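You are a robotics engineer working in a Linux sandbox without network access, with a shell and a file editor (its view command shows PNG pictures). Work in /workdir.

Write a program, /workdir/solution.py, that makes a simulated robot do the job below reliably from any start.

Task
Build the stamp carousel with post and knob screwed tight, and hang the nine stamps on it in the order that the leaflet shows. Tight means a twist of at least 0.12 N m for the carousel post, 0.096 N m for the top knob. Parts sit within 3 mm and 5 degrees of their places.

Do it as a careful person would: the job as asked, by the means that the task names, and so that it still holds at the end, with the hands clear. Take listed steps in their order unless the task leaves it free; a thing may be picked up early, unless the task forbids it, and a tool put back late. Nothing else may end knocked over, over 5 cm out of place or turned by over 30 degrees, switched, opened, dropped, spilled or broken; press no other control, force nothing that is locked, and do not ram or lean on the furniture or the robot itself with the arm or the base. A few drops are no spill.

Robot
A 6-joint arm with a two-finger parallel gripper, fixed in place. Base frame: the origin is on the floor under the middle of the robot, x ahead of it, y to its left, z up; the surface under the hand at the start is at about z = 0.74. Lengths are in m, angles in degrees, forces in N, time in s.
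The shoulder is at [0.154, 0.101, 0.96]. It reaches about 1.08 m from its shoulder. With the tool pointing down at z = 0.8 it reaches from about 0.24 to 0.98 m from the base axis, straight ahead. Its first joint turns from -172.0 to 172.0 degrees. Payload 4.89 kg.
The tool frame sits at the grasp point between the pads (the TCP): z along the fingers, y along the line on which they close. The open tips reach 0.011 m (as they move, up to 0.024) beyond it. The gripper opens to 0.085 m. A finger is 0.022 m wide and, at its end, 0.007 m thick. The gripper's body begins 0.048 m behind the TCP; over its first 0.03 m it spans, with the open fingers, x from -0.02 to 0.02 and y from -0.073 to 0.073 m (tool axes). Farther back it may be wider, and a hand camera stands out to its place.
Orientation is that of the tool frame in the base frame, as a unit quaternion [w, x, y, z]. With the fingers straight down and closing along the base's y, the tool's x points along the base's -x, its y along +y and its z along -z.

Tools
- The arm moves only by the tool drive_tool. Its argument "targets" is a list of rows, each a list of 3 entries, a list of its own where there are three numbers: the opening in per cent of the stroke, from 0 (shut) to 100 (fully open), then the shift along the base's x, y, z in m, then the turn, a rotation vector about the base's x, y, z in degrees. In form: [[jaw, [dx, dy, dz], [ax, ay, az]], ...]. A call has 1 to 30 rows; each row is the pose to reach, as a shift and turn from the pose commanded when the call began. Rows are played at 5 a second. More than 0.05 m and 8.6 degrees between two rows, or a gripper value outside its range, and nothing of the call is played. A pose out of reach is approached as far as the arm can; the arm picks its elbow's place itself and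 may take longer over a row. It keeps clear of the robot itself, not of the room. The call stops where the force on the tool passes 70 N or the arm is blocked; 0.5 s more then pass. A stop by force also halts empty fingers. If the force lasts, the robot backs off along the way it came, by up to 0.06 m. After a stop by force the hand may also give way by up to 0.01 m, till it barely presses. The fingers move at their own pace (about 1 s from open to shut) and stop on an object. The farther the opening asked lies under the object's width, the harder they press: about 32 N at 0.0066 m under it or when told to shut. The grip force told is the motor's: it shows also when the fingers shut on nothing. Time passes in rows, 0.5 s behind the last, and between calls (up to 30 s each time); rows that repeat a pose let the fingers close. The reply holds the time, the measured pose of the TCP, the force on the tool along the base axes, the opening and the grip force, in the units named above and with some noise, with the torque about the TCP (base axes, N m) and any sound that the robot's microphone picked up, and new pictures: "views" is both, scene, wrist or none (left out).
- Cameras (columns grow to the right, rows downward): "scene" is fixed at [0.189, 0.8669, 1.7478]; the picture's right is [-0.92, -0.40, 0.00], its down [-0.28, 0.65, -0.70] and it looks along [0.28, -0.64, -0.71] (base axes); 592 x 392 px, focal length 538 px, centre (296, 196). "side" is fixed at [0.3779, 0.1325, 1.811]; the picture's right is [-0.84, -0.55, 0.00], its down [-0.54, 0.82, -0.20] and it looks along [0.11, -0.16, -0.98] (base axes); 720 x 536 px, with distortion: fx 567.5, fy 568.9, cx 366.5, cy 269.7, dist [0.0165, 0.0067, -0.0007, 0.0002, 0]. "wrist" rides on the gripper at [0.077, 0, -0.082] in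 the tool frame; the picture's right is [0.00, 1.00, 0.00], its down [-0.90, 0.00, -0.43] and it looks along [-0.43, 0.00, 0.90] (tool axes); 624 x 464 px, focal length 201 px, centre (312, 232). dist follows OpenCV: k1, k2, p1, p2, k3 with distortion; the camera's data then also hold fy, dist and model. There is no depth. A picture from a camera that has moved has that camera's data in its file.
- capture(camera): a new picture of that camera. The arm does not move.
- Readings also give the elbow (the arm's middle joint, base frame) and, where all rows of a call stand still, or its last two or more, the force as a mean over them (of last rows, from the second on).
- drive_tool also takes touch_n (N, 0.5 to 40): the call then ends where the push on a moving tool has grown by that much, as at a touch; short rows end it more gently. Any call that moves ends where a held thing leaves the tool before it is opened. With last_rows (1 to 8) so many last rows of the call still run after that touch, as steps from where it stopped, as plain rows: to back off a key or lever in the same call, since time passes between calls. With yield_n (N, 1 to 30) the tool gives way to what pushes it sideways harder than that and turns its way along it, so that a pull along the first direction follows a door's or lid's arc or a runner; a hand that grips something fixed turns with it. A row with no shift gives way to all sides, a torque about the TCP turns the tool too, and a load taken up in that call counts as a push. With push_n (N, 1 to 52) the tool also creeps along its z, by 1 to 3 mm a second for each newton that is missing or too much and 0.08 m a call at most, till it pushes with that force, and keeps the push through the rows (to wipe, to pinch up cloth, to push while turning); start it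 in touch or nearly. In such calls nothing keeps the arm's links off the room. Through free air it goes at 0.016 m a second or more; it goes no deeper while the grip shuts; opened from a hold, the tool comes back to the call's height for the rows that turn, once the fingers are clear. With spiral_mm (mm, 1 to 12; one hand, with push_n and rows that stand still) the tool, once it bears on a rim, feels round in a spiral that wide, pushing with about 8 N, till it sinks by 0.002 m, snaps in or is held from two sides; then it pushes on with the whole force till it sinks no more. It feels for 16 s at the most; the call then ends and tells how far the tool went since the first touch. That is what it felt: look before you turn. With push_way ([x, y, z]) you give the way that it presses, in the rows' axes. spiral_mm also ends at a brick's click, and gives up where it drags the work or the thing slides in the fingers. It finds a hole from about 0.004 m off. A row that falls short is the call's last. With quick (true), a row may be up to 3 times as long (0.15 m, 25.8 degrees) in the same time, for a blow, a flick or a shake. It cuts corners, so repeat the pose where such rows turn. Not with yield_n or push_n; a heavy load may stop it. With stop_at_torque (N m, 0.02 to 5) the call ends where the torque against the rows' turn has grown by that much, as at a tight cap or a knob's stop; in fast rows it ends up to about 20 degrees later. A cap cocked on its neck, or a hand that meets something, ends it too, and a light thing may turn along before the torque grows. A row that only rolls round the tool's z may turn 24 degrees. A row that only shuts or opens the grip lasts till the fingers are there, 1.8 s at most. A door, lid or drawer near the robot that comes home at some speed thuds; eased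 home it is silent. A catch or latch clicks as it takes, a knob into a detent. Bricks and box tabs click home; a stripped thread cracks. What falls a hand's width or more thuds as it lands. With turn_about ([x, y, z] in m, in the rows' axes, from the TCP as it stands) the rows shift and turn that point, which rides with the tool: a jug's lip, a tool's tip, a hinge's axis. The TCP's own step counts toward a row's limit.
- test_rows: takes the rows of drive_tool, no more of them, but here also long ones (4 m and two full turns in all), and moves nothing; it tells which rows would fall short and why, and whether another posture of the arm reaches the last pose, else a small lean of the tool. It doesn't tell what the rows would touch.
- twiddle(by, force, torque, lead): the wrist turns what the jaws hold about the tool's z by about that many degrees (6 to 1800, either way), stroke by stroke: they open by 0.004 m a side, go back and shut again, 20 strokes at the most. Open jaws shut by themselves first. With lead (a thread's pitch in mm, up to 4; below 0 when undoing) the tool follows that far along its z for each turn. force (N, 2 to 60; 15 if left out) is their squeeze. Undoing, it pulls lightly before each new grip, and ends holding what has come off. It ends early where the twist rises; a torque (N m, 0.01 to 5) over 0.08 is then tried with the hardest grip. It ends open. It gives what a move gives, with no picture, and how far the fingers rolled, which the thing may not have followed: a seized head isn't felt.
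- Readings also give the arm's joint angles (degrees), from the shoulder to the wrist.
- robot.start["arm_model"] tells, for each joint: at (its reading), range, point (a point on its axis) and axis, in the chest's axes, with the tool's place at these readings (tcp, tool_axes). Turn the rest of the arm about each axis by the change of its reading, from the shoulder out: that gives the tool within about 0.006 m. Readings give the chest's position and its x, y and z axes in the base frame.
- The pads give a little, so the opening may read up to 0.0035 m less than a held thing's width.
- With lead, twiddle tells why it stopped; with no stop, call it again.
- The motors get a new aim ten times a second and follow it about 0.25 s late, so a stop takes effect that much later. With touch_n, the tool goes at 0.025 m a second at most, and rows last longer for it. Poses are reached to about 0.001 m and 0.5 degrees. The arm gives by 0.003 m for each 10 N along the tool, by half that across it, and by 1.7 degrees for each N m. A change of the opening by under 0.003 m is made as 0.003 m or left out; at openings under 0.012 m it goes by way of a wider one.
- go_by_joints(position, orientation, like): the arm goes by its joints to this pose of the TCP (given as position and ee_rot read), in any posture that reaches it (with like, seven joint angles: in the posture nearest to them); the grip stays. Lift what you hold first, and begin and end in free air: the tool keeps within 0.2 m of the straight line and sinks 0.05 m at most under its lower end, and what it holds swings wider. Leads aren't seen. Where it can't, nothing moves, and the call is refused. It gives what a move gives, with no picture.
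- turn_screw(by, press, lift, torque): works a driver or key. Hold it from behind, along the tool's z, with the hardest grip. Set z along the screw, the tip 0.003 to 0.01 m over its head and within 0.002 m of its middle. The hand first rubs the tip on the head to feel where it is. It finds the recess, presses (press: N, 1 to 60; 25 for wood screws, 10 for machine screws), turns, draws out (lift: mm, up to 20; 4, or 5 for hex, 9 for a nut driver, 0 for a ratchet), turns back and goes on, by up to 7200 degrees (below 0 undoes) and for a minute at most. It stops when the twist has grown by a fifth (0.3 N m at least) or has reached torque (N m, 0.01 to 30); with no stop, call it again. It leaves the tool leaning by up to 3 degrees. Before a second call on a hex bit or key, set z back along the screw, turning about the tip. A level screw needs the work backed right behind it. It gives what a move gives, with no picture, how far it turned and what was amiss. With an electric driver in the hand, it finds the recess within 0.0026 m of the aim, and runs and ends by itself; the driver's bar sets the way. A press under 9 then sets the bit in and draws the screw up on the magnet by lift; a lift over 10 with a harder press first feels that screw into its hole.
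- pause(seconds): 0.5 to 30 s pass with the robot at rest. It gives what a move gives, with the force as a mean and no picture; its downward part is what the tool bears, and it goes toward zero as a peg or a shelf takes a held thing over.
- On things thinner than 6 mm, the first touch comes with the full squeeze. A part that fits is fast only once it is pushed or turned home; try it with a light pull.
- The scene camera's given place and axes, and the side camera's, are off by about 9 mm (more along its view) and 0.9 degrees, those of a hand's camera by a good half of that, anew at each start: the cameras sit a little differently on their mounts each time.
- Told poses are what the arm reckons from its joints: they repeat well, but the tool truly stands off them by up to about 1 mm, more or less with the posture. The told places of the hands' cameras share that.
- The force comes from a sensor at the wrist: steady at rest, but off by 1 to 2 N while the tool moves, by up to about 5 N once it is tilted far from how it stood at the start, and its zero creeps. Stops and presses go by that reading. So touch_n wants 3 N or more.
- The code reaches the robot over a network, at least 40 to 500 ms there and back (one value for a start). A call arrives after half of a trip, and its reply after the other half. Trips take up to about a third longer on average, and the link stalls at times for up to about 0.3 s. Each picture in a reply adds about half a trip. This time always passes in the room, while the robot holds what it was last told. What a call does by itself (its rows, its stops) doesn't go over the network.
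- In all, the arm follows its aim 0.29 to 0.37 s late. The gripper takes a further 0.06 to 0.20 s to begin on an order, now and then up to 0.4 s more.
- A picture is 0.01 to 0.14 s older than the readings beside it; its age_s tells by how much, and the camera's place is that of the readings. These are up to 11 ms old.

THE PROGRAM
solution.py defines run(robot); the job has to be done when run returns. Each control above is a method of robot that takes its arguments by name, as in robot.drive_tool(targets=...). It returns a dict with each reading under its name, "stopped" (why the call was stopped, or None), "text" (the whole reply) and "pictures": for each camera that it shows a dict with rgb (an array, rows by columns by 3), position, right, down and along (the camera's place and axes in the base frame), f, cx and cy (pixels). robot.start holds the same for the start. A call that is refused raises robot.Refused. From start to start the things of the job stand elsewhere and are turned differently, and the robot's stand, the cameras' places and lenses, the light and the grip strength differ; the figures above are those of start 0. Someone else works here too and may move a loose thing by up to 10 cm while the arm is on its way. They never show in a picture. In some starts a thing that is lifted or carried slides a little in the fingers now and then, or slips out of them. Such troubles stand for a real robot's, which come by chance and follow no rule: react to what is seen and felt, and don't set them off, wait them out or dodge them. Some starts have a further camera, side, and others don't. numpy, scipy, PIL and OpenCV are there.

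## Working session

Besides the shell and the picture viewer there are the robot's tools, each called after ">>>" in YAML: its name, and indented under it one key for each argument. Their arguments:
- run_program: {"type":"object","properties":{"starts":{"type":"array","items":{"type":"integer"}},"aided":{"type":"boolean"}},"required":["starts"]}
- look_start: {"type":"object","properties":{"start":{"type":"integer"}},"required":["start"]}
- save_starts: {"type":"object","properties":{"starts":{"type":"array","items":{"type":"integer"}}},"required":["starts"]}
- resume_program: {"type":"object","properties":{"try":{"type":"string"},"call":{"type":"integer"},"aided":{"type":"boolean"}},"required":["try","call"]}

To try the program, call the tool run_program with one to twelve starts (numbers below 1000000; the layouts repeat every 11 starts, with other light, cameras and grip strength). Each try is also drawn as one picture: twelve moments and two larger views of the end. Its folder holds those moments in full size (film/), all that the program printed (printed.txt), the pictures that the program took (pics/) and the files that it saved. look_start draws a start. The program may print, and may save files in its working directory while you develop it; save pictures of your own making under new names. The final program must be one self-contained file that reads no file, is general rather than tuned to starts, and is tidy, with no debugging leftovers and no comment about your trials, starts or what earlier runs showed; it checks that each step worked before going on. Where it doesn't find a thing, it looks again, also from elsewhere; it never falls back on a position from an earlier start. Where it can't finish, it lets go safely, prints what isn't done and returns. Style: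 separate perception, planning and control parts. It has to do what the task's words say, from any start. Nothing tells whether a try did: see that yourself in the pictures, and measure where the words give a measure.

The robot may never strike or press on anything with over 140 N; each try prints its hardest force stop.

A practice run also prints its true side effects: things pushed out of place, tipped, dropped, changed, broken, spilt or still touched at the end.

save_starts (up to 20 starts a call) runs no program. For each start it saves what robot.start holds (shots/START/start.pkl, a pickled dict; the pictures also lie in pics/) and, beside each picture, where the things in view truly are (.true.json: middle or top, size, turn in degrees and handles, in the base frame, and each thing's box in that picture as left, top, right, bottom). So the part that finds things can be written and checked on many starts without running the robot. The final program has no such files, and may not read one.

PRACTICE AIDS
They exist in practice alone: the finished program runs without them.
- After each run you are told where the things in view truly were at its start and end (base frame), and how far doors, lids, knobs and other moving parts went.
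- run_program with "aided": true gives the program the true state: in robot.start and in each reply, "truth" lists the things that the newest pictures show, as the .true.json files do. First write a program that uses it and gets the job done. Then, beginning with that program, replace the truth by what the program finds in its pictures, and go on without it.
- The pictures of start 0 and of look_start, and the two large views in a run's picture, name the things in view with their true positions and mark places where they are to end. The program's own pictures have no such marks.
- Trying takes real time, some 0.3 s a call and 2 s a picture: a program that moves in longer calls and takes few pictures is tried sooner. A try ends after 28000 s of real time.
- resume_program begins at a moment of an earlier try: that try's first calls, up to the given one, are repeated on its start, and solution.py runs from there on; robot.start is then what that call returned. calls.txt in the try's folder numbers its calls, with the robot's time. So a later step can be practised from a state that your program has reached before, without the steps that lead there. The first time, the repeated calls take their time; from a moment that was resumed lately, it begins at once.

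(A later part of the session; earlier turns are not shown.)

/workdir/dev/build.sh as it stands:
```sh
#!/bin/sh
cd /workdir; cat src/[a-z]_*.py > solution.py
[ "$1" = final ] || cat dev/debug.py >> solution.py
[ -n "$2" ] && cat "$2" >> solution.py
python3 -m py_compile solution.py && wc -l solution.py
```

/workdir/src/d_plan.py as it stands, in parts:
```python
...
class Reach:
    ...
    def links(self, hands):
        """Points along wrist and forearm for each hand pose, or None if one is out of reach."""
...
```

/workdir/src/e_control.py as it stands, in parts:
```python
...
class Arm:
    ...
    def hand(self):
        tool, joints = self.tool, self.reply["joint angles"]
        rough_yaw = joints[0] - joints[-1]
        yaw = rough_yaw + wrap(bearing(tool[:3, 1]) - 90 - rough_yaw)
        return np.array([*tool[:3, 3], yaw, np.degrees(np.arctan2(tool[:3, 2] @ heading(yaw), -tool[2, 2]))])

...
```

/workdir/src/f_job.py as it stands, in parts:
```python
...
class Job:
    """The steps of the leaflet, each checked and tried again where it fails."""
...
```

>>> run_program:
  starts: [22,23,24,25,26,27,28,29,30,31,32]
  aided: true

```text
start 22: the program ran to its end; ended at 1589 s after 512 calls; force stops 0; side effects: none; picture: runs/013_start22/film.png
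truly, at the start (base frame, m): spacer tube middle [0.712, 0.092, 0.781], turned -90.0 degrees; large slotted disc middle [0.633, 0.202, 0.756], turned -90.0 degrees; red wooden stamp middle [0.557, -0.108, 0.78], turned 58.0 degrees; orange wooden stamp middle [0.497, 0.116, 0.78], turned 59.0 degrees; yellow wooden stamp middle [0.703, -0.398, 0.753], turned 177.0 degrees; green wooden stamp middle [0.494, 0.282, 0.78], turned -44.0 degrees; blue wooden stamp middle [0.44, 0.064, 0.78], turned -35.0 degrees; small slotted disc middle [0.637, -0.223, 0.756], turned -90.0 degrees; pink wooden stamp middle [0.517, 0.221, 0.78], turned 25.0 degrees; purple wooden stamp middle [0.467, -0.27, 0.78], turned -5.0 degrees; teal wooden stamp middle [0.499, -0.078, 0.78], turned -98.0 degrees; white wooden stamp middle [0.435, 0.35, 0.78], turned -32.0 degrees; carousel post middle [0.692, -0.113, 0.835], turned -90.0 degrees; top knob middle [0.653, -0.371, 0.753], turned -159.0 degrees; carousel foot middle [0.597, 0.002, 0.761], turned -90.0 degrees; green work board middle [0.587, 0.002, 0.748], turned -90.0 degrees
truly, at the end (base frame, m): spacer tube middle [0.598, 0.0, 0.883], turned -30.0 degrees; large slotted disc middle [0.598, 0.001, 0.838], turned -20.0 degrees; red wooden stamp middle [0.527, 0.003, 0.819], turned -19.0 degrees; orange wooden stamp middle [0.573, -0.065, 0.819], turned -21.0 degrees; yellow wooden stamp middle [0.652, -0.043, 0.819], turned -119.0 degrees; green wooden stamp middle [0.656, 0.04, 0.819], turned -114.0 degrees; blue wooden stamp middle [0.579, 0.069, 0.819], turned -97.0 degrees; small slotted disc middle [0.598, 0.001, 0.928], turned -96.0 degrees; pink wooden stamp middle [0.517, 0.221, 0.78], turned 25.0 degrees; purple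 wooden stamp middle [0.467, -0.27, 0.78], turned -5.0 degrees; teal wooden stamp middle [0.467, -0.099, 0.78], turned -98.0 degrees; white wooden stamp middle [0.435, 0.35, 0.78], turned -32.0 degrees; carousel post middle [0.598, 0.0, 0.857], turned -78.0 degrees; top knob middle [0.561, -0.016, 0.935], turned 153.0 degrees; carousel foot middle [0.598, 0.0, 0.761], turned -92.0 degrees; green work board middle [0.587, 0.002, 0.748], turned -90.0 degrees
knob: it is not seen in its place.
knob: it was not found.
knob: it was not found.
knob: it was not found.
knob: it was not found.
knob: it was not found.
Not done: knob, white stamp, teal stamp, purple stamp, pink stamp.

start 23: the program ran to its end; ended at 1085 s after 350 calls; force stops 0; side effects: none; picture: runs/013_start23/film.png
truly, at the start (base frame, m): spacer tube middle [0.812, -0.008, 0.781], turned -90.0 degrees; large slotted disc middle [0.733, 0.102, 0.756], turned -90.0 degrees; red wooden stamp middle [0.807, -0.436, 0.78], turned 59.0 degrees; orange wooden stamp middle [0.616, 0.001, 0.78], turned -39.0 degrees; yellow wooden stamp middle [0.618, -0.217, 0.78], turned -64.0 degrees; green wooden stamp middle [0.577, 0.197, 0.78], turned -90.0 degrees; blue wooden stamp middle [0.543, -0.211, 0.78], turned -96.0 degrees; small slotted disc middle [0.737, -0.323, 0.756], turned -90.0 degrees; pink wooden stamp middle [0.597, 0.139, 0.78], turned 31.0 degrees; purple wooden stamp middle [0.831, -0.316, 0.78], turned 2.0 degrees; teal wooden stamp middle [0.602, -0.1, 0.78], turned 74.0 degrees; white wooden stamp middle [0.536, 0.145, 0.78], turned 61.0 degrees; carousel post middle [0.792, -0.213, 0.835], turned -90.0 degrees; top knob middle [0.747, -0.431, 0.759],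 turned 116.0 degrees; carousel foot middle [0.697, -0.098, 0.761], turned -90.0 degrees; green work board middle [0.687, -0.098, 0.748], turned -90.0 degrees
truly, at the end (base frame, m): spacer tube middle [0.697, -0.098, 0.883], turned 33.0 degrees; large slotted disc middle [0.698, -0.098, 0.838], turned -90.0 degrees; red wooden stamp middle [0.627, -0.098, 0.819], turned -12.0 degrees; orange wooden stamp middle [0.676, -0.165, 0.819], turned -116.0 degrees; yellow wooden stamp middle [0.754, -0.139, 0.819], turned 35.0 degrees; green wooden stamp middle [0.754, -0.056, 0.819], turned -159.0 degrees; blue wooden stamp middle [0.675, -0.031, 0.819], turned -168.0 degrees; small slotted disc middle [0.697, -0.098, 0.928], turned -92.0 degrees; pink wooden stamp middle [0.651, -0.096, 0.909], turned -60.0 degrees; purple wooden stamp middle [0.696, -0.144, 0.909], turned 90.0 degrees; teal wooden stamp middle [0.743, -0.099, 0.909], turned 145.0 degrees; white wooden stamp middle [0.698, -0.052, 0.909], turned 1.0 degrees; carousel post middle [0.697, -0.098, 0.857], turned -75.0 degrees; top knob middle [0.697, -0.098, 0.952], turned 117.0 degrees; carousel foot middle [0.697, -0.098, 0.761], turned -90.0 degrees; green work board middle [0.687, -0.098, 0.748], turned -90.0 degrees
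Not done: white stamp.

start 24: the program ran to its end; ended at 1251 s after 427 calls; force stops 0; side effects: none; picture: runs/013_start24/film.png
truly, at the start (base frame, m): spacer tube middle [0.58, -0.012, 0.781], turned -80.0 degrees; large slotted disc middle [0.683, 0.102, 0.756], turned -90.0 degrees; red wooden stamp middle [0.485, -0.336, 0.78], turned 100.0 degrees; orange wooden stamp middle [0.511, 0.013, 0.78], turned -4.0 degrees; yellow wooden stamp middle [0.595, -0.269, 0.78], turned -22.0 degrees; green wooden stamp middle [0.527, 0.197, 0.78], turned -90.0 degrees; blue wooden stamp middle [0.791, -0.271, 0.78], turned 59.0 degrees; small slotted disc middle [0.687, -0.323, 0.756], turned -90.0 degrees; pink wooden stamp middle [0.517, 0.073, 0.78], turned -160.0 degrees; purple wooden stamp middle [0.56, -0.339, 0.78], turned 15.0 degrees; teal wooden stamp middle [0.519, -0.215, 0.78], turned 156.0 degrees; white wooden stamp middle [0.604, 0.243, 0.78], turned -177.0 degrees; carousel post middle [0.742, -0.213, 0.835], turned -90.0 degrees; top knob middle [0.773, -0.098, 0.759], turned 154.0 degrees
truly, at the end (base frame, m): spacer tube middle [0.647, -0.098, 0.883], turned 85.0 degrees; large slotted disc middle [0.647, -0.098, 0.838], turned -18.0 degrees; red wooden stamp middle [0.577, -0.098, 0.819], turned 25.0 degrees; orange wooden stamp middle [0.625, -0.165, 0.819], turned -70.0 degrees; yellow wooden stamp middle [0.703, -0.139, 0.819], turned 76.0 degrees; green wooden stamp middle [0.704, -0.057, 0.819], turned -158.0 degrees; blue wooden stamp middle [0.626, -0.031, 0.819], turned -15.0 degrees; small slotted disc middle [0.647, -0.098, 0.928], turned -88.0 degrees; pink wooden stamp middle [0.602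, -0.099, 0.909], turned 110.0 degrees; purple wooden stamp middle [0.648, -0.144, 0.909], turned 106.0 degrees; teal wooden stamp middle [0.693, -0.097, 0.909], turned 67.0 degrees; white wooden stamp middle [0.646, -0.051, 0.909], turned 123.0 degrees; carousel post middle [0.647, -0.098, 0.857], turned -90.0 degrees; top knob middle [0.647, -0.098, 0.952], turned -131.0 degrees; carousel foot middle [0.647, -0.098, 0.761], turned -90.0 degrees; green work board middle [0.637, -0.098, 0.748], turned -90.0 degrees
post: it is not tight.
large disc: the fingers did not close on it.
Not done: white stamp.

start 25: the program ran to its end; ended at 388 s after 112 calls; force stops 0; side effects: none; picture: runs/013_start25/film.png
truly, at the start (base frame, m): spacer tube middle [0.641, 0.104, 0.781], turned -158.0 degrees; large slotted disc middle [0.792, 0.217, 0.756], turned -138.0 degrees; red wooden stamp middle [0.885, -0.119, 0.78], turned 111.0 degrees; orange wooden stamp middle [0.647, 0.054, 0.78], turned 149.0 degrees; yellow wooden stamp middle [0.65, -0.115, 0.78], turned 109.0 degrees; green wooden stamp middle [0.602, 0.247, 0.78], turned 176.0 degrees; blue wooden stamp middle [0.595, -0.17, 0.78], turned 168.0 degrees; small slotted disc middle [0.704, -0.216, 0.756], turned -12.0 degrees; pink wooden stamp middle [0.593, 0.145, 0.78], turned -137.0 degrees; purple wooden stamp middle [0.732, -0.336, 0.78], turned 155.0 degrees; teal wooden stamp middle [0.6, -0.291, 0.78], turned -134.0 degrees; white wooden stamp middle [0.6, 0.295, 0.78], turned 92.0 degrees; carousel post middle [0.842, -0.163, 0.835], turned -90.0 degrees; top knob middle [0.881, -0.32, 0.759], turned 14.0 degrees
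truly, at the end (base frame, m): spacer tube middle [0.641, 0.104, 0.781], turned -158.0 degrees; large slotted disc middle [0.793, 0.216, 0.756], turned -138.0 degrees; red wooden stamp middle [0.885, -0.119, 0.78], turned 111.0 degrees; orange wooden stamp middle [0.647, 0.054, 0.78], turned 149.0 degrees; yellow wooden stamp middle [0.647, -0.359, 0.78], turned 94.0 degrees; green wooden stamp middle [0.602, 0.247, 0.78], turned 176.0 degrees; blue wooden stamp middle [0.595, -0.17, 0.78], turned 168.0 degrees; small slotted disc middle [0.704, -0.216, 0.756], turned -12.0 degrees; pink wooden stamp middle [0.593, 0.145, 0.78], turned -137.0 degrees; purple wooden stamp middle [0.732, -0.336, 0.78], turned 155.0 degrees; teal wooden stamp middle [0.6, -0.291, 0.78], turned -134.0 degrees; white wooden stamp middle [0.6, 0.295, 0.78], turned 92.0 degrees; carousel post middle [0.744, -0.049, 0.857], turned 116.0 degrees; top knob middle [0.881, -0.32, 0.759], turned 14.0 degrees; carousel foot middle [0.744, -0.049, 0.761], turned 101.0 degrees; green work board middle [0.737, -0.048, 0.748], turned -90.0 degrees
post: it is not seen in its place.
large disc: the hand did not get to its goal: .
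Stopped: the hand did not get to its goal: .
Stopped: the hand did not get to its goal: .
Not done: large disc, blue stamp, green stamp, yellow stamp, orange stamp, red stamp, spacer, small disc, knob, white stamp, teal stamp, purple stamp, pink stamp.

start 26: the program ran to its end; ended at 1822 s after 651 calls; force stops 0; side effects: none; picture: runs/013_start26/film.png
truly, at the start (base frame, m): spacer tube middle [0.523, 0.273, 0.781], turned -42.0 degrees; large slotted disc middle [0.683, 0.252, 0.756], turned -90.0 degrees; red wooden stamp middle [0.486, -0.06, 0.78], turned -114.0 degrees; orange wooden stamp middle [0.537, 0.217, 0.78], turned -90.0 degrees; yellow wooden stamp middle [0.57, -0.045, 0.78], turned -117.0 degrees; green wooden stamp middle [0.527, 0.347, 0.78], turned -90.0 degrees; blue wooden stamp middle [0.759, 0.088, 0.78], turned -79.0 degrees; small slotted disc middle [0.648, -0.271, 0.756], turned -60.0 degrees; pink wooden stamp middle [0.515, 0.128, 0.78], turned 33.0 degrees; purple wooden stamp middle [0.523, -0.291, 0.78], turned -137.0 degrees; teal wooden stamp middle [0.493, 0.037, 0.78], turned -169.0 degrees; white wooden stamp middle [0.622, 0.393, 0.78], turned 165.0 degrees; carousel post middle [0.742, -0.063, 0.835], turned -90.0 degrees; top knob middle [0.781, -0.32, 0.753], turned 66.0 degrees; carousel foot middle [0.647, 0.052, 0.761], turned -90.0 degrees; green work board middle [0.637, 0.052, 0.748], turned -90.0 degrees
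truly, at the end (base frame, m): spacer tube middle [0.646, 0.051, 0.883], turned -41.0 degrees; large slotted disc middle [0.647, 0.053, 0.838], turned -18.0 degrees; red wooden stamp middle [0.576, 0.052, 0.819], turned -9.0 degrees; orange wooden stamp middle [0.625, -0.015, 0.819], turned -167.0 degrees; yellow wooden stamp middle [0.703, 0.011, 0.819], turned 158.0 degrees; green wooden stamp middle [0.703, 0.093, 0.819], turned -41.0 degrees; blue wooden stamp middle [0.682, -0.046, 0.759], turned -106.0 degrees; small slotted disc middle [0.646, 0.051, 0.928], turned -90.0 degrees; pink wooden stamp middle [0.6, 0.052, 0.909], turned 123.0 degrees; purple wooden stamp middle [0.646, 0.006, 0.909], turned 121.0 degrees; teal wooden stamp middle [0.693, 0.051, 0.909], turned -169.0 degrees; white wooden stamp middle [0.646, 0.104, 0.911], turned 146.0 degrees; carousel post middle [0.646, 0.052, 0.857], turned -87.0 degrees; top knob middle [0.646, 0.052, 0.952], turned 63.0 degrees; carousel foot middle [0.646, 0.052, 0.761], turned -90.0 degrees; green work board middle [0.637, 0.052, 0.748], turned -90.0 degrees
post: it has shifted in the fingers.
blue stamp: it slipped out of the fingers.
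blue stamp: there is no room to take it.
blue stamp: there is no room to take it.
blue stamp: there is no room to take it.
blue stamp: there is no room to take it.
blue stamp: there is no room to take it.
white stamp: it is not seen in its place.
white stamp: it was not found.
white stamp: it was not found.
white stamp: it was not found.
white stamp: it was not found.
white stamp: it was not found.
Not done: blue stamp, white stamp, teal stamp.

start 27: the program ran to its end; ended at 593 s after 204 calls; force stops 0; side effects: none; picture: runs/013_start27/film.png
truly, at the start (base frame, m): spacer tube middle [0.494, 0.1, 0.781], turned -140.0 degrees; large slotted disc middle [0.683, 0.152, 0.756], turned -90.0 degrees; red wooden stamp middle [0.487, -0.226, 0.78], turned -72.0 degrees; orange wooden stamp middle [0.524, 0.156, 0.78], turned -94.0 degrees; yellow wooden stamp middle [0.664, -0.45, 0.753], turned 11.0 degrees; green wooden stamp middle [0.563, 0.266, 0.78], turned 167.0 degrees; blue wooden stamp middle [0.545, 0.001, 0.78], turned 26.0 degrees; small slotted disc middle [0.524, -0.39, 0.756], turned 46.0 degrees; pink wooden stamp middle [0.552, 0.066, 0.78], turned 51.0 degrees; purple wooden stamp middle [0.784, -0.31, 0.78], turned -105.0 degrees; teal wooden stamp middle [0.772, -0.116, 0.78], turned -92.0 degrees; white wooden stamp middle [0.695, 0.29, 0.78], turned -65.0 degrees; carousel post middle [0.742, -0.163, 0.835], turned -90.0 degrees; top knob middle [0.543, -0.167, 0.759], turned 90.0 degrees; carousel foot middle [0.647, -0.048, 0.761], turned -90.0 degrees; green work board middle [0.637, -0.048, 0.748], turned -90.0 degrees
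truly, at the end (base frame, m): spacer tube middle [0.494, 0.1, 0.781], turned -140.0 degrees; large slotted disc middle [0.683, 0.152, 0.756], turned -90.0 degrees; red wooden stamp middle [0.487, -0.226, 0.78], turned -72.0 degrees; orange wooden stamp middle [0.524, 0.156, 0.78], turned -94.0 degrees; yellow wooden stamp middle [0.664, -0.45, 0.753], turned 11.0 degrees; green wooden stamp middle [0.563, 0.266, 0.78], turned 167.0 degrees; blue wooden stamp middle [0.545, 0.001, 0.78], turned 26.0 degrees; small slotted disc middle [0.524, -0.39, 0.756], turned 46.0 degrees; pink wooden stamp middle [0.552, 0.066, 0.78], turned 51.0 degrees; purple wooden stamp middle [0.784, -0.31, 0.78], turned -105.0 degrees; teal wooden stamp middle [0.772, -0.116, 0.78], turned -92.0 degrees; white wooden stamp middle [0.695, 0.29, 0.78], turned -65.0 degrees; carousel post middle [0.669, -0.101, 0.767], turned -125.0 degrees; top knob middle [0.543, -0.167, 0.759], turned 90.0 degrees; carousel foot middle [0.647, -0.048, 0.761], turned -90.0 degrees; green work board middle [0.637, -0.048, 0.748], turned -90.0 degrees
post: it slipped out of the fingers.
post: it was not found.
post: it was not found.
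post: it was not found.
post: it was not found.
post: there is no room to take it.
Not done: post, large disc, blue stamp, green stamp, yellow stamp, orange stamp, red stamp, spacer, small disc, knob, white stamp, teal stamp, purple stamp, pink stamp.

start 28: the program ran to its end; ended at 352 s after 109 calls; force stops 0; side effects: none; picture: runs/013_start28/film.png
truly, at the start (base frame, m): spacer tube middle [0.862, 0.042, 0.781], turned -90.0 degrees; large slotted disc middle [0.817, 0.19, 0.756], turned -4.0 degrees; red wooden stamp middle [0.662, -0.151, 0.78], turned -149.0 degrees; orange wooden stamp middle [0.61, 0.172, 0.78], turned 23.0 degrees; yellow wooden stamp middle [0.862, -0.11, 0.78], turned -36.0 degrees; green wooden stamp middle [0.818, 0.06, 0.78], turned -113.0 degrees; blue wooden stamp middle [0.658, -0.257, 0.78], turned 59.0 degrees; small slotted disc middle [0.787, -0.273, 0.756], turned -90.0 degrees; pink wooden stamp middle [0.658, 0.198, 0.78], turned -2.0 degrees; purple wooden stamp middle [0.586, -0.334, 0.78], turned 71.0 degrees; teal wooden stamp middle [0.65, -0.01, 0.78], turned -158.0 degrees; white wooden stamp middle [0.695, 0.27, 0.78], turned -90.0 degrees; carousel post middle [0.842, -0.163, 0.835], turned -90.0 degrees; top knob middle [0.874, -0.393, 0.759], turned -145.0 degrees
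truly, at the end (base frame, m): spacer tube middle [0.862, 0.042, 0.781], turned -90.0 degrees; large slotted disc middle [0.817, 0.19, 0.756], turned -4.0 degrees; red wooden stamp middle [0.662, -0.151, 0.78], turned -149.0 degrees; orange wooden stamp middle [0.61, 0.172, 0.78], turned 23.0 degrees; yellow wooden stamp middle [0.862, -0.11, 0.78], turned -36.0 degrees; green wooden stamp middle [0.818, 0.06, 0.78], turned -113.0 degrees; blue wooden stamp middle [0.658, -0.257, 0.78], turned 59.0 degrees; small slotted disc middle [0.787, -0.273, 0.756], turned -90.0 degrees; pink wooden stamp middle [0.658, 0.198, 0.78], turned -2.0 degrees; purple wooden stamp middle [0.586, -0.334, 0.78], turned 71.0 degrees; teal wooden stamp middle [0.602, 0.033, 0.78], turned -143.0 degrees; white wooden stamp middle [0.695, 0.27, 0.78], turned -90.0 degrees; carousel post middle [0.747, -0.048, 0.857], turned -74.0 degrees; top knob middle [0.874, -0.393, 0.759], turned -145.0 degrees; carousel foot middle [0.747, -0.048, 0.761], turned -90.0 degrees; green work board middle [0.737, -0.048, 0.748], turned -90.0 degrees
large disc: the hand did not get to its goal: .
Stopped: the hand did not get to its goal: .
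Stopped: the hand did not get to its goal: .
Not done: large disc, blue stamp, green stamp, yellow stamp, orange stamp, red stamp, spacer, small disc, knob, white stamp, teal stamp, purple stamp, pink stamp.

start 29: the program ran to its end; ended at 579 s after 179 calls; force stops 0; side effects: none; picture: runs/013_start29/film.png
truly, at the start (base frame, m): spacer tube middle [0.854, 0.139, 0.781], turned -171.0 degrees; large slotted disc middle [0.788, 0.31, 0.756], turned -71.0 degrees; red wooden stamp middle [0.836, -0.349, 0.753], turned -170.0 degrees; orange wooden stamp middle [0.597, 0.202, 0.78], turned -35.0 degrees; yellow wooden stamp middle [0.632, -0.086, 0.78], turned 116.0 degrees; green wooden stamp middle [0.627, 0.347, 0.78], turned -90.0 degrees; blue wooden stamp middle [0.72, -0.352, 0.753], turned -177.0 degrees; small slotted disc middle [0.749, -0.201, 0.756], turned -6.0 degrees; pink wooden stamp middle [0.631, 0.269, 0.78], turned -114.0 degrees; purple wooden stamp middle [0.656, -0.342, 0.753], turned -2.0 degrees; teal wooden stamp middle [0.619, 0.045, 0.78], turned -98.0 degrees; white wooden stamp middle [0.625, 0.111, 0.78], turned 32.0 degrees; carousel post middle [0.842, -0.063, 0.835], turned -90.0 degrees; top knob middle [0.867, 0.03, 0.759], turned -21.0 degrees; carousel foot middle [0.747, 0.052, 0.761], turned -90.0 degrees; green work board middle [0.737, 0.052, 0.748], turned -90.0 degrees
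truly, at the end (base frame, m): spacer tube middle [0.854, 0.139, 0.781], turned -171.0 degrees; large slotted disc middle [0.747, 0.052, 0.838], turned -90.0 degrees; red wooden stamp middle [0.836, -0.349, 0.753], turned -170.0 degrees; orange wooden stamp middle [0.597, 0.202, 0.78], turned -36.0 degrees; yellow wooden stamp middle [0.632, -0.086, 0.78], turned 116.0 degrees; green wooden stamp middle [0.627, 0.347, 0.78], turned -90.0 degrees; blue wooden stamp middle [0.798, 0.266, 0.759], turned -1.0 degrees; small slotted disc middle [0.749, -0.201, 0.756], turned -6.0 degrees; pink wooden stamp middle [0.631, 0.269, 0.78], turned -114.0 degrees; purple wooden stamp middle [0.656, -0.342, 0.753], turned -2.0 degrees; teal wooden stamp middle [0.677, 0.205, 0.78], turned -112.0 degrees; white wooden stamp middle [0.625, 0.111, 0.78], turned 32.0 degrees; carousel post middle [0.747, 0.052, 0.857], turned -99.0 degrees; top knob middle [0.812, -0.111, 0.759], turned -10.0 degrees; carousel foot middle [0.747, 0.052, 0.761], turned -90.0 degrees; green work board middle [0.737, 0.052, 0.748], turned -90.0 degrees
post: it has shifted in the fingers.
post: it slipped out of the fingers.
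post: it has shifted in the fingers.
blue stamp: the robot refused: row 1 steps farther than a row can; nothing moved.
Stopped: the hand did not get to its goal: .
Stopped: the hand did not get to its goal: .
Not done: blue stamp, green stamp, yellow stamp, orange stamp, red stamp, spacer, small disc, knob, white stamp, teal stamp, purple stamp, pink stamp.

start 30: the program ran to its end; ended at 315 s after 97 calls; force stops 0; side effects: none; picture: runs/013_start30/film.png
truly, at the start (base frame, m): spacer tube middle [0.862, 0.042, 0.781], turned -90.0 degrees; large slotted disc middle [0.783, 0.152, 0.756], turned -90.0 degrees; red wooden stamp middle [0.591, -0.169, 0.78], turned 169.0 degrees; orange wooden stamp middle [0.608, 0.051, 0.78], turned -60.0 degrees; yellow wooden stamp middle [0.679, -0.184, 0.78], turned 149.0 degrees; green wooden stamp middle [0.657, 0.079, 0.78], turned 104.0 degrees; blue wooden stamp middle [0.597, -0.002, 0.78], turned -146.0 degrees; small slotted disc middle [0.787, -0.273, 0.756], turned -90.0 degrees; pink wooden stamp middle [0.663, 0.132, 0.78], turned 73.0 degrees; purple wooden stamp middle [0.844, -0.451, 0.753], turned 6.0 degrees; teal wooden stamp middle [0.885, -0.179, 0.78], turned -29.0 degrees; white wooden stamp middle [0.81, 0.354, 0.753], turned -179.0 degrees; carousel post middle [0.842, -0.163, 0.835], turned -90.0 degrees; top knob middle [0.639, -0.378, 0.759], turned 106.0 degrees
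truly, at the end (base frame, m): spacer tube middle [0.862, 0.042, 0.781], turned -90.0 degrees; large slotted disc middle [0.783, 0.152, 0.756], turned -90.0 degrees; red wooden stamp middle [0.591, -0.169, 0.78], turned 169.0 degrees; orange wooden stamp middle [0.608, 0.051, 0.78], turned -60.0 degrees; yellow wooden stamp middle [0.679, -0.184, 0.78], turned 149.0 degrees; green wooden stamp middle [0.657, 0.079, 0.78], turned 104.0 degrees; blue wooden stamp middle [0.597, -0.002, 0.78], turned -146.0 degrees; small slotted disc middle [0.787, -0.273, 0.756], turned -90.0 degrees; pink wooden stamp middle [0.663, 0.132, 0.78], turned 73.0 degrees; purple wooden stamp middle [0.844, -0.451, 0.753], turned 6.0 degrees; teal wooden stamp middle [0.885, -0.179, 0.78], turned -30.0 degrees; white wooden stamp middle [0.81, 0.354, 0.753], turned -179.0 degrees; carousel post middle [0.747, -0.048, 0.857], turned -90.0 degrees; top knob middle [0.639, -0.378, 0.759], turned 106.0 degrees; carousel foot middle [0.747, -0.048, 0.761], turned -90.0 degrees; green work board middle [0.737, -0.048, 0.748], turned -90.0 degrees
large disc: the robot refused: row 1 steps farther than a row can; nothing moved.
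large disc: the hand did not get to its goal: .
Stopped: the hand did not get to its goal: .
Stopped: the hand did not get to its goal: .
Not done: large disc, blue stamp, green stamp, yellow stamp, orange stamp, red stamp, spacer, small disc, knob, white stamp, teal stamp, purple stamp, pink stamp.

start 31: the program ran to its end; ended at 292 s after 75 calls; force stops 0; side effects: none; picture: runs/013_start31/film.png
truly, at the start (base frame, m): spacer tube middle [0.862, 0.042, 0.781], turned -90.0 degrees; large slotted disc middle [0.783, 0.152, 0.756], turned -90.0 degrees; red wooden stamp middle [0.632, -0.084, 0.78], turned -39.0 degrees; orange wooden stamp middle [0.638, 0.042, 0.78], turned -41.0 degrees; yellow wooden stamp middle [0.679, -0.337, 0.78], turned -101.0 degrees; green wooden stamp middle [0.627, 0.247, 0.78], turned -90.0 degrees; blue wooden stamp middle [0.871, -0.008, 0.78], turned -2.0 degrees; small slotted disc middle [0.834, -0.259, 0.756], turned 0.0 degrees; pink wooden stamp middle [0.612, 0.142, 0.78], turned 169.0 degrees; purple wooden stamp middle [0.69, -0.243, 0.78], turned -85.0 degrees; teal wooden stamp middle [0.588, 0.093, 0.78], turned 83.0 degrees; white wooden stamp middle [0.67, 0.345, 0.753], turned 3.0 degrees; carousel post middle [0.842, -0.163, 0.835], turned -90.0 degrees; top knob middle [0.889, -0.384, 0.759], turned 106.0 degrees; carousel foot middle [0.747, -0.048, 0.761], turned -90.0 degrees; green work board middle [0.737, -0.048, 0.748], turned -90.0 degrees
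truly, at the end (base frame, m): spacer tube middle [0.862, 0.042, 0.781], turned -90.0 degrees; large slotted disc middle [0.783, 0.152, 0.756], turned -90.0 degrees; red wooden stamp middle [0.603, -0.134, 0.78], turned -39.0 degrees; orange wooden stamp middle [0.638, 0.042, 0.78], turned -41.0 degrees; yellow wooden stamp middle [0.679, -0.337, 0.78], turned -101.0 degrees; green wooden stamp middle [0.627, 0.247, 0.78], turned -90.0 degrees; blue wooden stamp middle [0.871, -0.008, 0.78], turned -2.0 degrees; small slotted disc middle [0.834, -0.259, 0.756], turned 0.0 degrees; pink wooden stamp middle [0.612, 0.142, 0.78], turned 169.0 degrees; purple wooden stamp middle [0.69, -0.243, 0.78], turned -85.0 degrees; teal wooden stamp middle [0.588, 0.093, 0.78], turned 83.0 degrees; white wooden stamp middle [0.67, 0.345, 0.753], turned 3.0 degrees; carousel post middle [0.747, -0.049, 0.857], turned -89.0 degrees; top knob middle [0.889, -0.384, 0.759], turned 106.0 degrees; carousel foot middle [0.747, -0.049, 0.761], turned -90.0 degrees; green work board middle [0.737, -0.048, 0.748], turned -90.0 degrees
large disc: the hand did not get to its goal: .
Stopped: the hand did not get to its goal: .
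Stopped: the hand did not get to its goal: .
Not done: large disc, blue stamp, green stamp, yellow stamp, orange stamp, red stamp, spacer, small disc, knob, white stamp, teal stamp, purple stamp, pink stamp.

start 32: the program ran to its end; ended at 295 s after 101 calls; force stops 0; side effects: none; picture: runs/013_start32/film.png
truly, at the start (base frame, m): spacer tube middle [0.912, -0.008, 0.781], turned -90.0 degrees; large slotted disc middle [0.833, 0.102, 0.756], turned -90.0 degrees; red wooden stamp middle [0.92, -0.287, 0.78], turned -24.0 degrees; orange wooden stamp middle [0.712, 0.029, 0.78], turned -146.0 degrees; yellow wooden stamp middle [0.659, -0.301, 0.78], turned 99.0 degrees; green wooden stamp middle [0.649, 0.216, 0.78], turned -115.0 degrees; blue wooden stamp middle [0.908, -0.433, 0.78], turned -84.0 degrees; small slotted disc middle [0.784, -0.268, 0.756], turned -6.0 degrees; pink wooden stamp middle [0.668, 0.15, 0.78], turned -36.0 degrees; purple wooden stamp middle [0.688, -0.231, 0.78], turned -84.0 degrees; teal wooden stamp middle [0.672, -0.177, 0.78], turned -163.0 degrees; white wooden stamp middle [0.741, 0.234, 0.78], turned 24.0 degrees; carousel post middle [0.892, -0.213, 0.835], turned -90.0 degrees; top knob middle [0.935, -0.366, 0.759], turned -79.0 degrees
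truly, at the end (base frame, m): spacer tube middle [0.912, -0.008, 0.781], turned -90.0 degrees; large slotted disc middle [0.833, 0.102, 0.756], turned -90.0 degrees; red wooden stamp middle [0.92, -0.287, 0.78], turned -24.0 degrees; orange wooden stamp middle [0.712, 0.029, 0.78], turned -146.0 degrees; yellow wooden stamp middle [0.659, -0.301, 0.78], turned 99.0 degrees; green wooden stamp middle [0.649, 0.216, 0.78], turned -115.0 degrees; blue wooden stamp middle [0.908, -0.433, 0.78], turned -84.0 degrees; small slotted disc middle [0.784, -0.268, 0.756], turned -6.0 degrees; pink wooden stamp middle [0.668, 0.15, 0.78], turned -36.0 degrees; purple wooden stamp middle [0.688, -0.231, 0.78], turned -84.0 degrees; teal wooden stamp middle [0.672, -0.177, 0.78], turned -163.0 degrees; white wooden stamp middle [0.741, 0.234, 0.78], turned 24.0 degrees; carousel post middle [0.797, -0.098, 0.857], turned -89.0 degrees; top knob middle [0.935, -0.366, 0.759], turned -79.0 degrees; carousel foot middle [0.797, -0.098, 0.761], turned -90.0 degrees; green work board middle [0.787, -0.098, 0.748], turned -90.0 degrees
large disc: the hand did not get to its goal: .
Stopped: the hand did not get to its goal: .
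Stopped: the hand did not get to its goal: .
Not done: large disc, blue stamp, green stamp, yellow stamp, orange stamp, red stamp, spacer, small disc, knob, white stamp, teal stamp, purple stamp, pink stamp.
```

```bash
cd /workdir && for s in 28 31 32; do echo "--- $s"; sed -n '/== large/,$p' runs/013_start$s/log.txt | cut -c1-200 | tail -7; tail -7 runs/013_start$s/calls.txt | cut -c1-330; done
```

```text
--- 28
 332.7 c99 p14  set_down teal stamp 0
 337.7 c101 p15  grip teal stamp 1.80 d [0.7, 0.1, 0.3] th -0.2 w 0.0248 [0.6008, 0.0322, 0.8048] lean 0.3 ERR [-1.2, 0.2, -0.2] tilt 0 yaw -144.0
 341.8 c103 p15    drive_tool teal stamp [0.6016, 0.0325, 0.8193] [-0.2, 0.1, 0.6] 0.0248 stopped in row 9: the force on the tool changed by as much a  [] 
 346.7 c106 p16  follow teal stamp 1 True 1.29 [0.6008, 0.0331, 0.7805] lean 0.0 ERR [-1.2, 0.1, 0.5] tilt 0 yaw -143.0
 349.8 c107 p16 RECOVER <run_path>.Trouble: the hand did not get to its goal: ['mount_large_disc', 'fetch', 'approach', 'travel', 'move']
 349.8 c107 p16 LOOK_ROUND []
 351.8 c109 p16 END
103 341.8 s drive_tool
104 343.7 s drive_tool
105 345.7 s drive_tool
106 346.7 s drive_tool
107 349.8 s drive_tool
108 350.8 s drive_tool
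109 351.8 s drive_tool
--- 31
 272.6 c65 p15  set_down red stamp 0
 277.2 c67 p16  grip red stamp 1.88 d [1.0, 0.2, -0.6] th -0.5 w 0.0248 [0.6018, -0.1338, 0.8061] lean 0.4 ERR [-0.2, -0.8, 0.1] tilt 0 yaw -39.0
 281.0 c69 p16    drive_tool red stamp [0.6036, -0.1346, 0.8192] [0.3, 0.5, 0.2] 0.0248 stopped in row 8: the force on the tool changed by as much a  [] 
 285.9 c72 p17  follow red stamp 1 True 1.70 [0.603, -0.1342, 0.7805] lean 0.0 ERR [-0.0, -0.2, 0.5] tilt 0 yaw -39.0
 290.1 c73 p17 RECOVER <run_path>.Trouble: the hand did not get to its goal: ['mount_large_disc', 'fetch', 'approach', 'travel', 'move']
 290.1 c73 p17 LOOK_ROUND []
 292.1 c75 p17 END
69 281.0 s drive_tool
70 282.8 s drive_tool
71 284.9 s drive_tool
72 285.9 s drive_tool
73 290.1 s drive_tool
74 291.1 s drive_tool
75 292.1 s drive_tool
--- 32
 289.9 c98 p13 == large disc
 293.2 c99 p13 RECOVER <run_path>.Trouble: the hand did not get to its goal: ['mount_large_disc', 'fetch', 'approach', 'travel', 'move']
 293.2 c99 p13 LOOK_ROUND []
 295.0 c101 p13 END
95 285.2 s pause
96 286.2 s pause
97 287.9 s drive_tool
98 289.9 s drive_tool
99 293.2 s drive_tool
100 294.1 s drive_tool
101 295.0 s drive_tool
```

View /workdir/runs/013_start31/film.png

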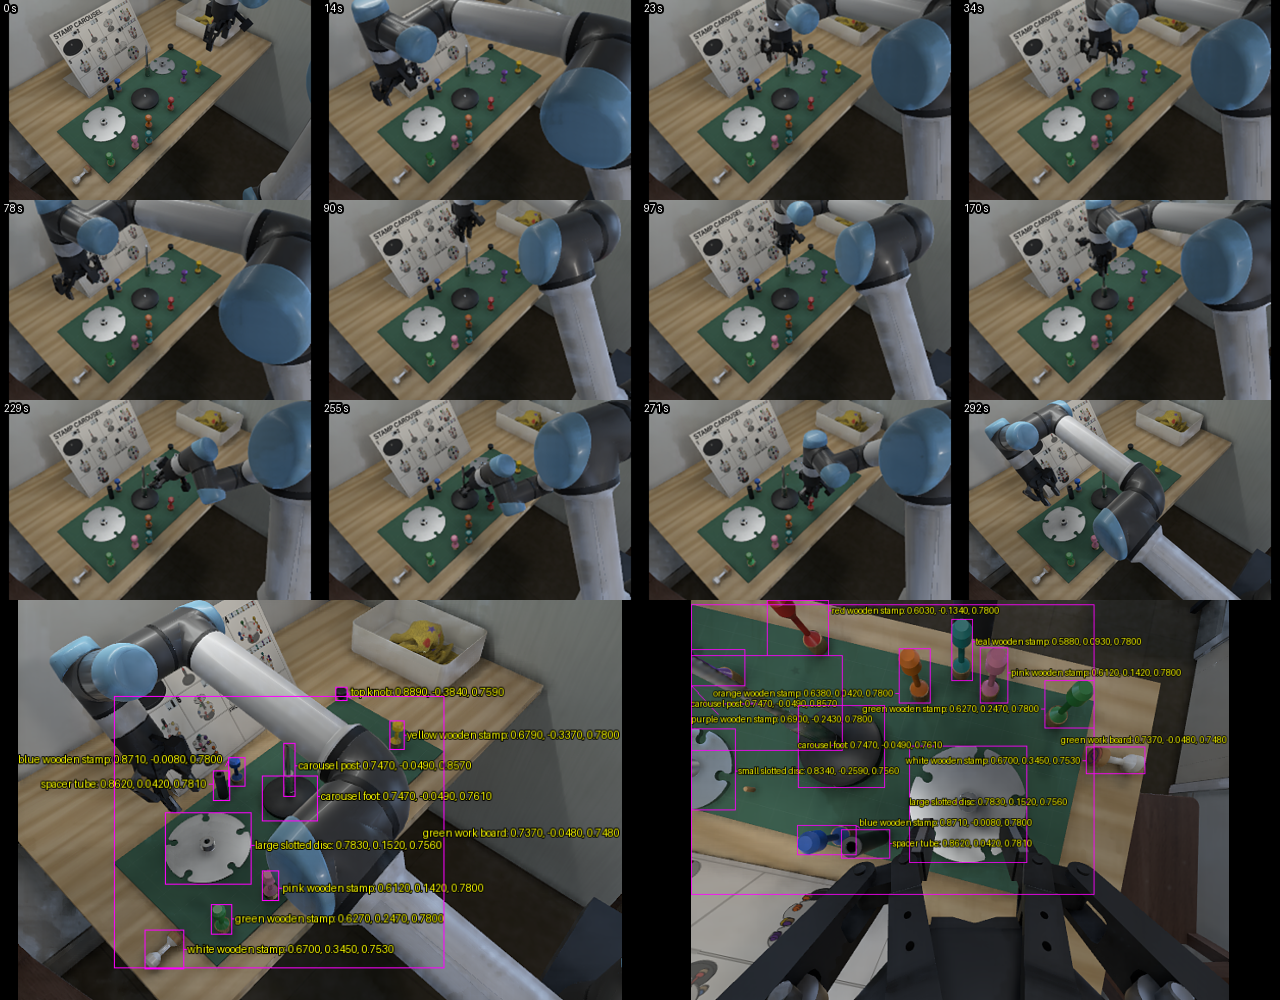

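```bash
cd /workdir && cat > dev/x1.py <<'EOF'
def run(robot):
    job=Job(robot); a=job.arm
    print(robot.start['text'][:900]); print(a.hand.round(4))
    print(job.reach.links(a.hand[None]))
    for sh in ([0,0,0.04],[-0.04,0,0],[0.04,0,0],[0,0,-0.04]):
        print(sh,robot.test_rows(targets=[[50,sh,[0,0,0]]])['text'][:400])
    r=robot.drive_tool(targets=[[50,[0,0,0.02],[0,0,0]],[50,[0,0,0.04],[0,0,0]]]); print(r['text'][:700])
EOF
sh dev/build.sh final dev/x1.py
```

```text
1728 solution.py
```

>>> resume_program:
  try: "013_start31"
  call: 73
  aided: true

```text
start 31: the program ran to its end; ended at 292 s after 5 calls; force stops 0; side effects: none; picture: runs/014_start31/film.png
truly, at the start (base frame, m): spacer tube middle [0.862, 0.042, 0.781], turned -90.0 degrees; large slotted disc middle [0.783, 0.152, 0.756], turned -90.0 degrees; red wooden stamp middle [0.632, -0.084, 0.78], turned -39.0 degrees; orange wooden stamp middle [0.638, 0.042, 0.78], turned -41.0 degrees; yellow wooden stamp middle [0.679, -0.337, 0.78], turned -101.0 degrees; green wooden stamp middle [0.627, 0.247, 0.78], turned -90.0 degrees; blue wooden stamp middle [0.871, -0.008, 0.78], turned -2.0 degrees; small slotted disc middle [0.834, -0.259, 0.756], turned 0.0 degrees; pink wooden stamp middle [0.612, 0.142, 0.78], turned 169.0 degrees; purple wooden stamp middle [0.69, -0.243, 0.78], turned -85.0 degrees; teal wooden stamp middle [0.588, 0.093, 0.78], turned 83.0 degrees; white wooden stamp middle [0.67, 0.345, 0.753], turned 3.0 degrees; carousel post middle [0.842, -0.163, 0.835], turned -90.0 degrees; top knob middle [0.889, -0.384, 0.759], turned 106.0 degrees; carousel foot middle [0.747, -0.048, 0.761], turned -90.0 degrees; green work board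 middle [0.737, -0.048, 0.748], turned -90.0 degrees
truly, at the end (base frame, m): spacer tube middle [0.862, 0.042, 0.781], turned -90.0 degrees; large slotted disc middle [0.783, 0.152, 0.756], turned -90.0 degrees; red wooden stamp middle [0.603, -0.134, 0.78], turned -39.0 degrees; orange wooden stamp middle [0.638, 0.042, 0.78], turned -41.0 degrees; yellow wooden stamp middle [0.679, -0.337, 0.78], turned -101.0 degrees; green wooden stamp middle [0.627, 0.247, 0.78], turned -90.0 degrees; blue wooden stamp middle [0.871, -0.008, 0.78], turned -2.0 degrees; small slotted disc middle [0.834, -0.259, 0.756], turned 0.0 degrees; pink wooden stamp middle [0.612, 0.142, 0.78], turned 169.0 degrees; purple wooden stamp middle [0.69, -0.243, 0.78], turned -85.0 degrees; teal wooden stamp middle [0.588, 0.093, 0.78], turned 83.0 degrees; white wooden stamp middle [0.67, 0.345, 0.753], turned 3.0 degrees; carousel post middle [0.747, -0.049, 0.857], turned -89.0 degrees; top knob middle [0.889, -0.384, 0.759], turned 106.0 degrees; carousel foot middle [0.747, -0.049, 0.761], turned -90.0 degrees; green work board middle [0.737, -0.048, 0.748], turned -90.0 degrees
t: 290.1
position: [0.8216, 0.1556, 0.8618]
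ee_rot: [-0.256, -0.12, 0.959, -0.035]
ft_force: [-0.7, 1.3, -1.4]
wrist_torque: [-0.17, 0.01, 0.08]
width: 0.0492
grasp_force: 0.0
joint angles: [3.4, 77.2, 0.0, 3.1, 50.9, 95.7, -9.3]
elbow: [0.4732, 0.0321, 1.0549]
out of reach, approached as far as the arm can: row 12 (row 12: joint 3 at its end (1 is at the shoulder); short by 0.023 m and 2.0 degrees)
joints allow a turn about the tool's z of: [180.0, -160.0]
chest position: [-0.0, 0.0, 0.96]
chest axes: [[1.0, 0.0, 0.0], [0.0, 1.0, 0.0], [0.0, 0.0, 1.0]]
[  0.8216   0.1556   0.8618  14.3518 -29.934 ]
[[[0.89029534 0.1731764  0.9849441 ]
  [0.76725799 0.16739827 1.05440461]
  [0.77354572 0.03350987 1.05440461]
  [0.66451421 0.02838948 1.09817795]]]
[0, 0, 0.04] would fall short: row 1 (row 1: joint 3 at its end (1 is at the shoulder); short by 0.021 m and 0.0 degrees; no clear posture reaches the last pose from here; it does with the tool turned by [4.0, -15.0, 0.0] degrees about the base axes)
[-0.04, 0, 0] every row is in reach
[0.04, 0, 0] would fall short: row 1 (row 1: joint 3 at its end (1 is at the shoulder); short by 0.039 m and 0.0 degrees; no clear posture reaches the last pose from here; it does with the tool turned by [7.0, -29.0, 0.0] degrees about the base axes)
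[0, 0, -0.04] every row is in reach
t: 291.9
position: [0.8188, 0.1551, 0.8811]
ee_rot: [-0.253, -0.12, 0.959, -0.032]
ft_force: [-0.8, 1.8, -0.7]
wrist_torque: [-0.22, -0.05, 0.11]
width: 0.0432
grasp_force: 0.0
joint angles: [3.3, 75.9, 0.0, 2.7, 49.5, 95.5, -9.5]
elbow: [0.471, 0.031, 1.0631]
out of reach, approached as far as the arm can: row 2 (row 2: joint 3 at its end (1 is at the shoulder); short by 0.021 m and 0.0 degrees)
joints allow a turn about the tool's z of: [180.0, -160.0]
chest position: [-0.0, 0.0, 0.96]
chest axes: [[1.0, 0.0, 0.0], [0.0, 1.0, 0.0], [0.0, 0.0, 1.0]]
```

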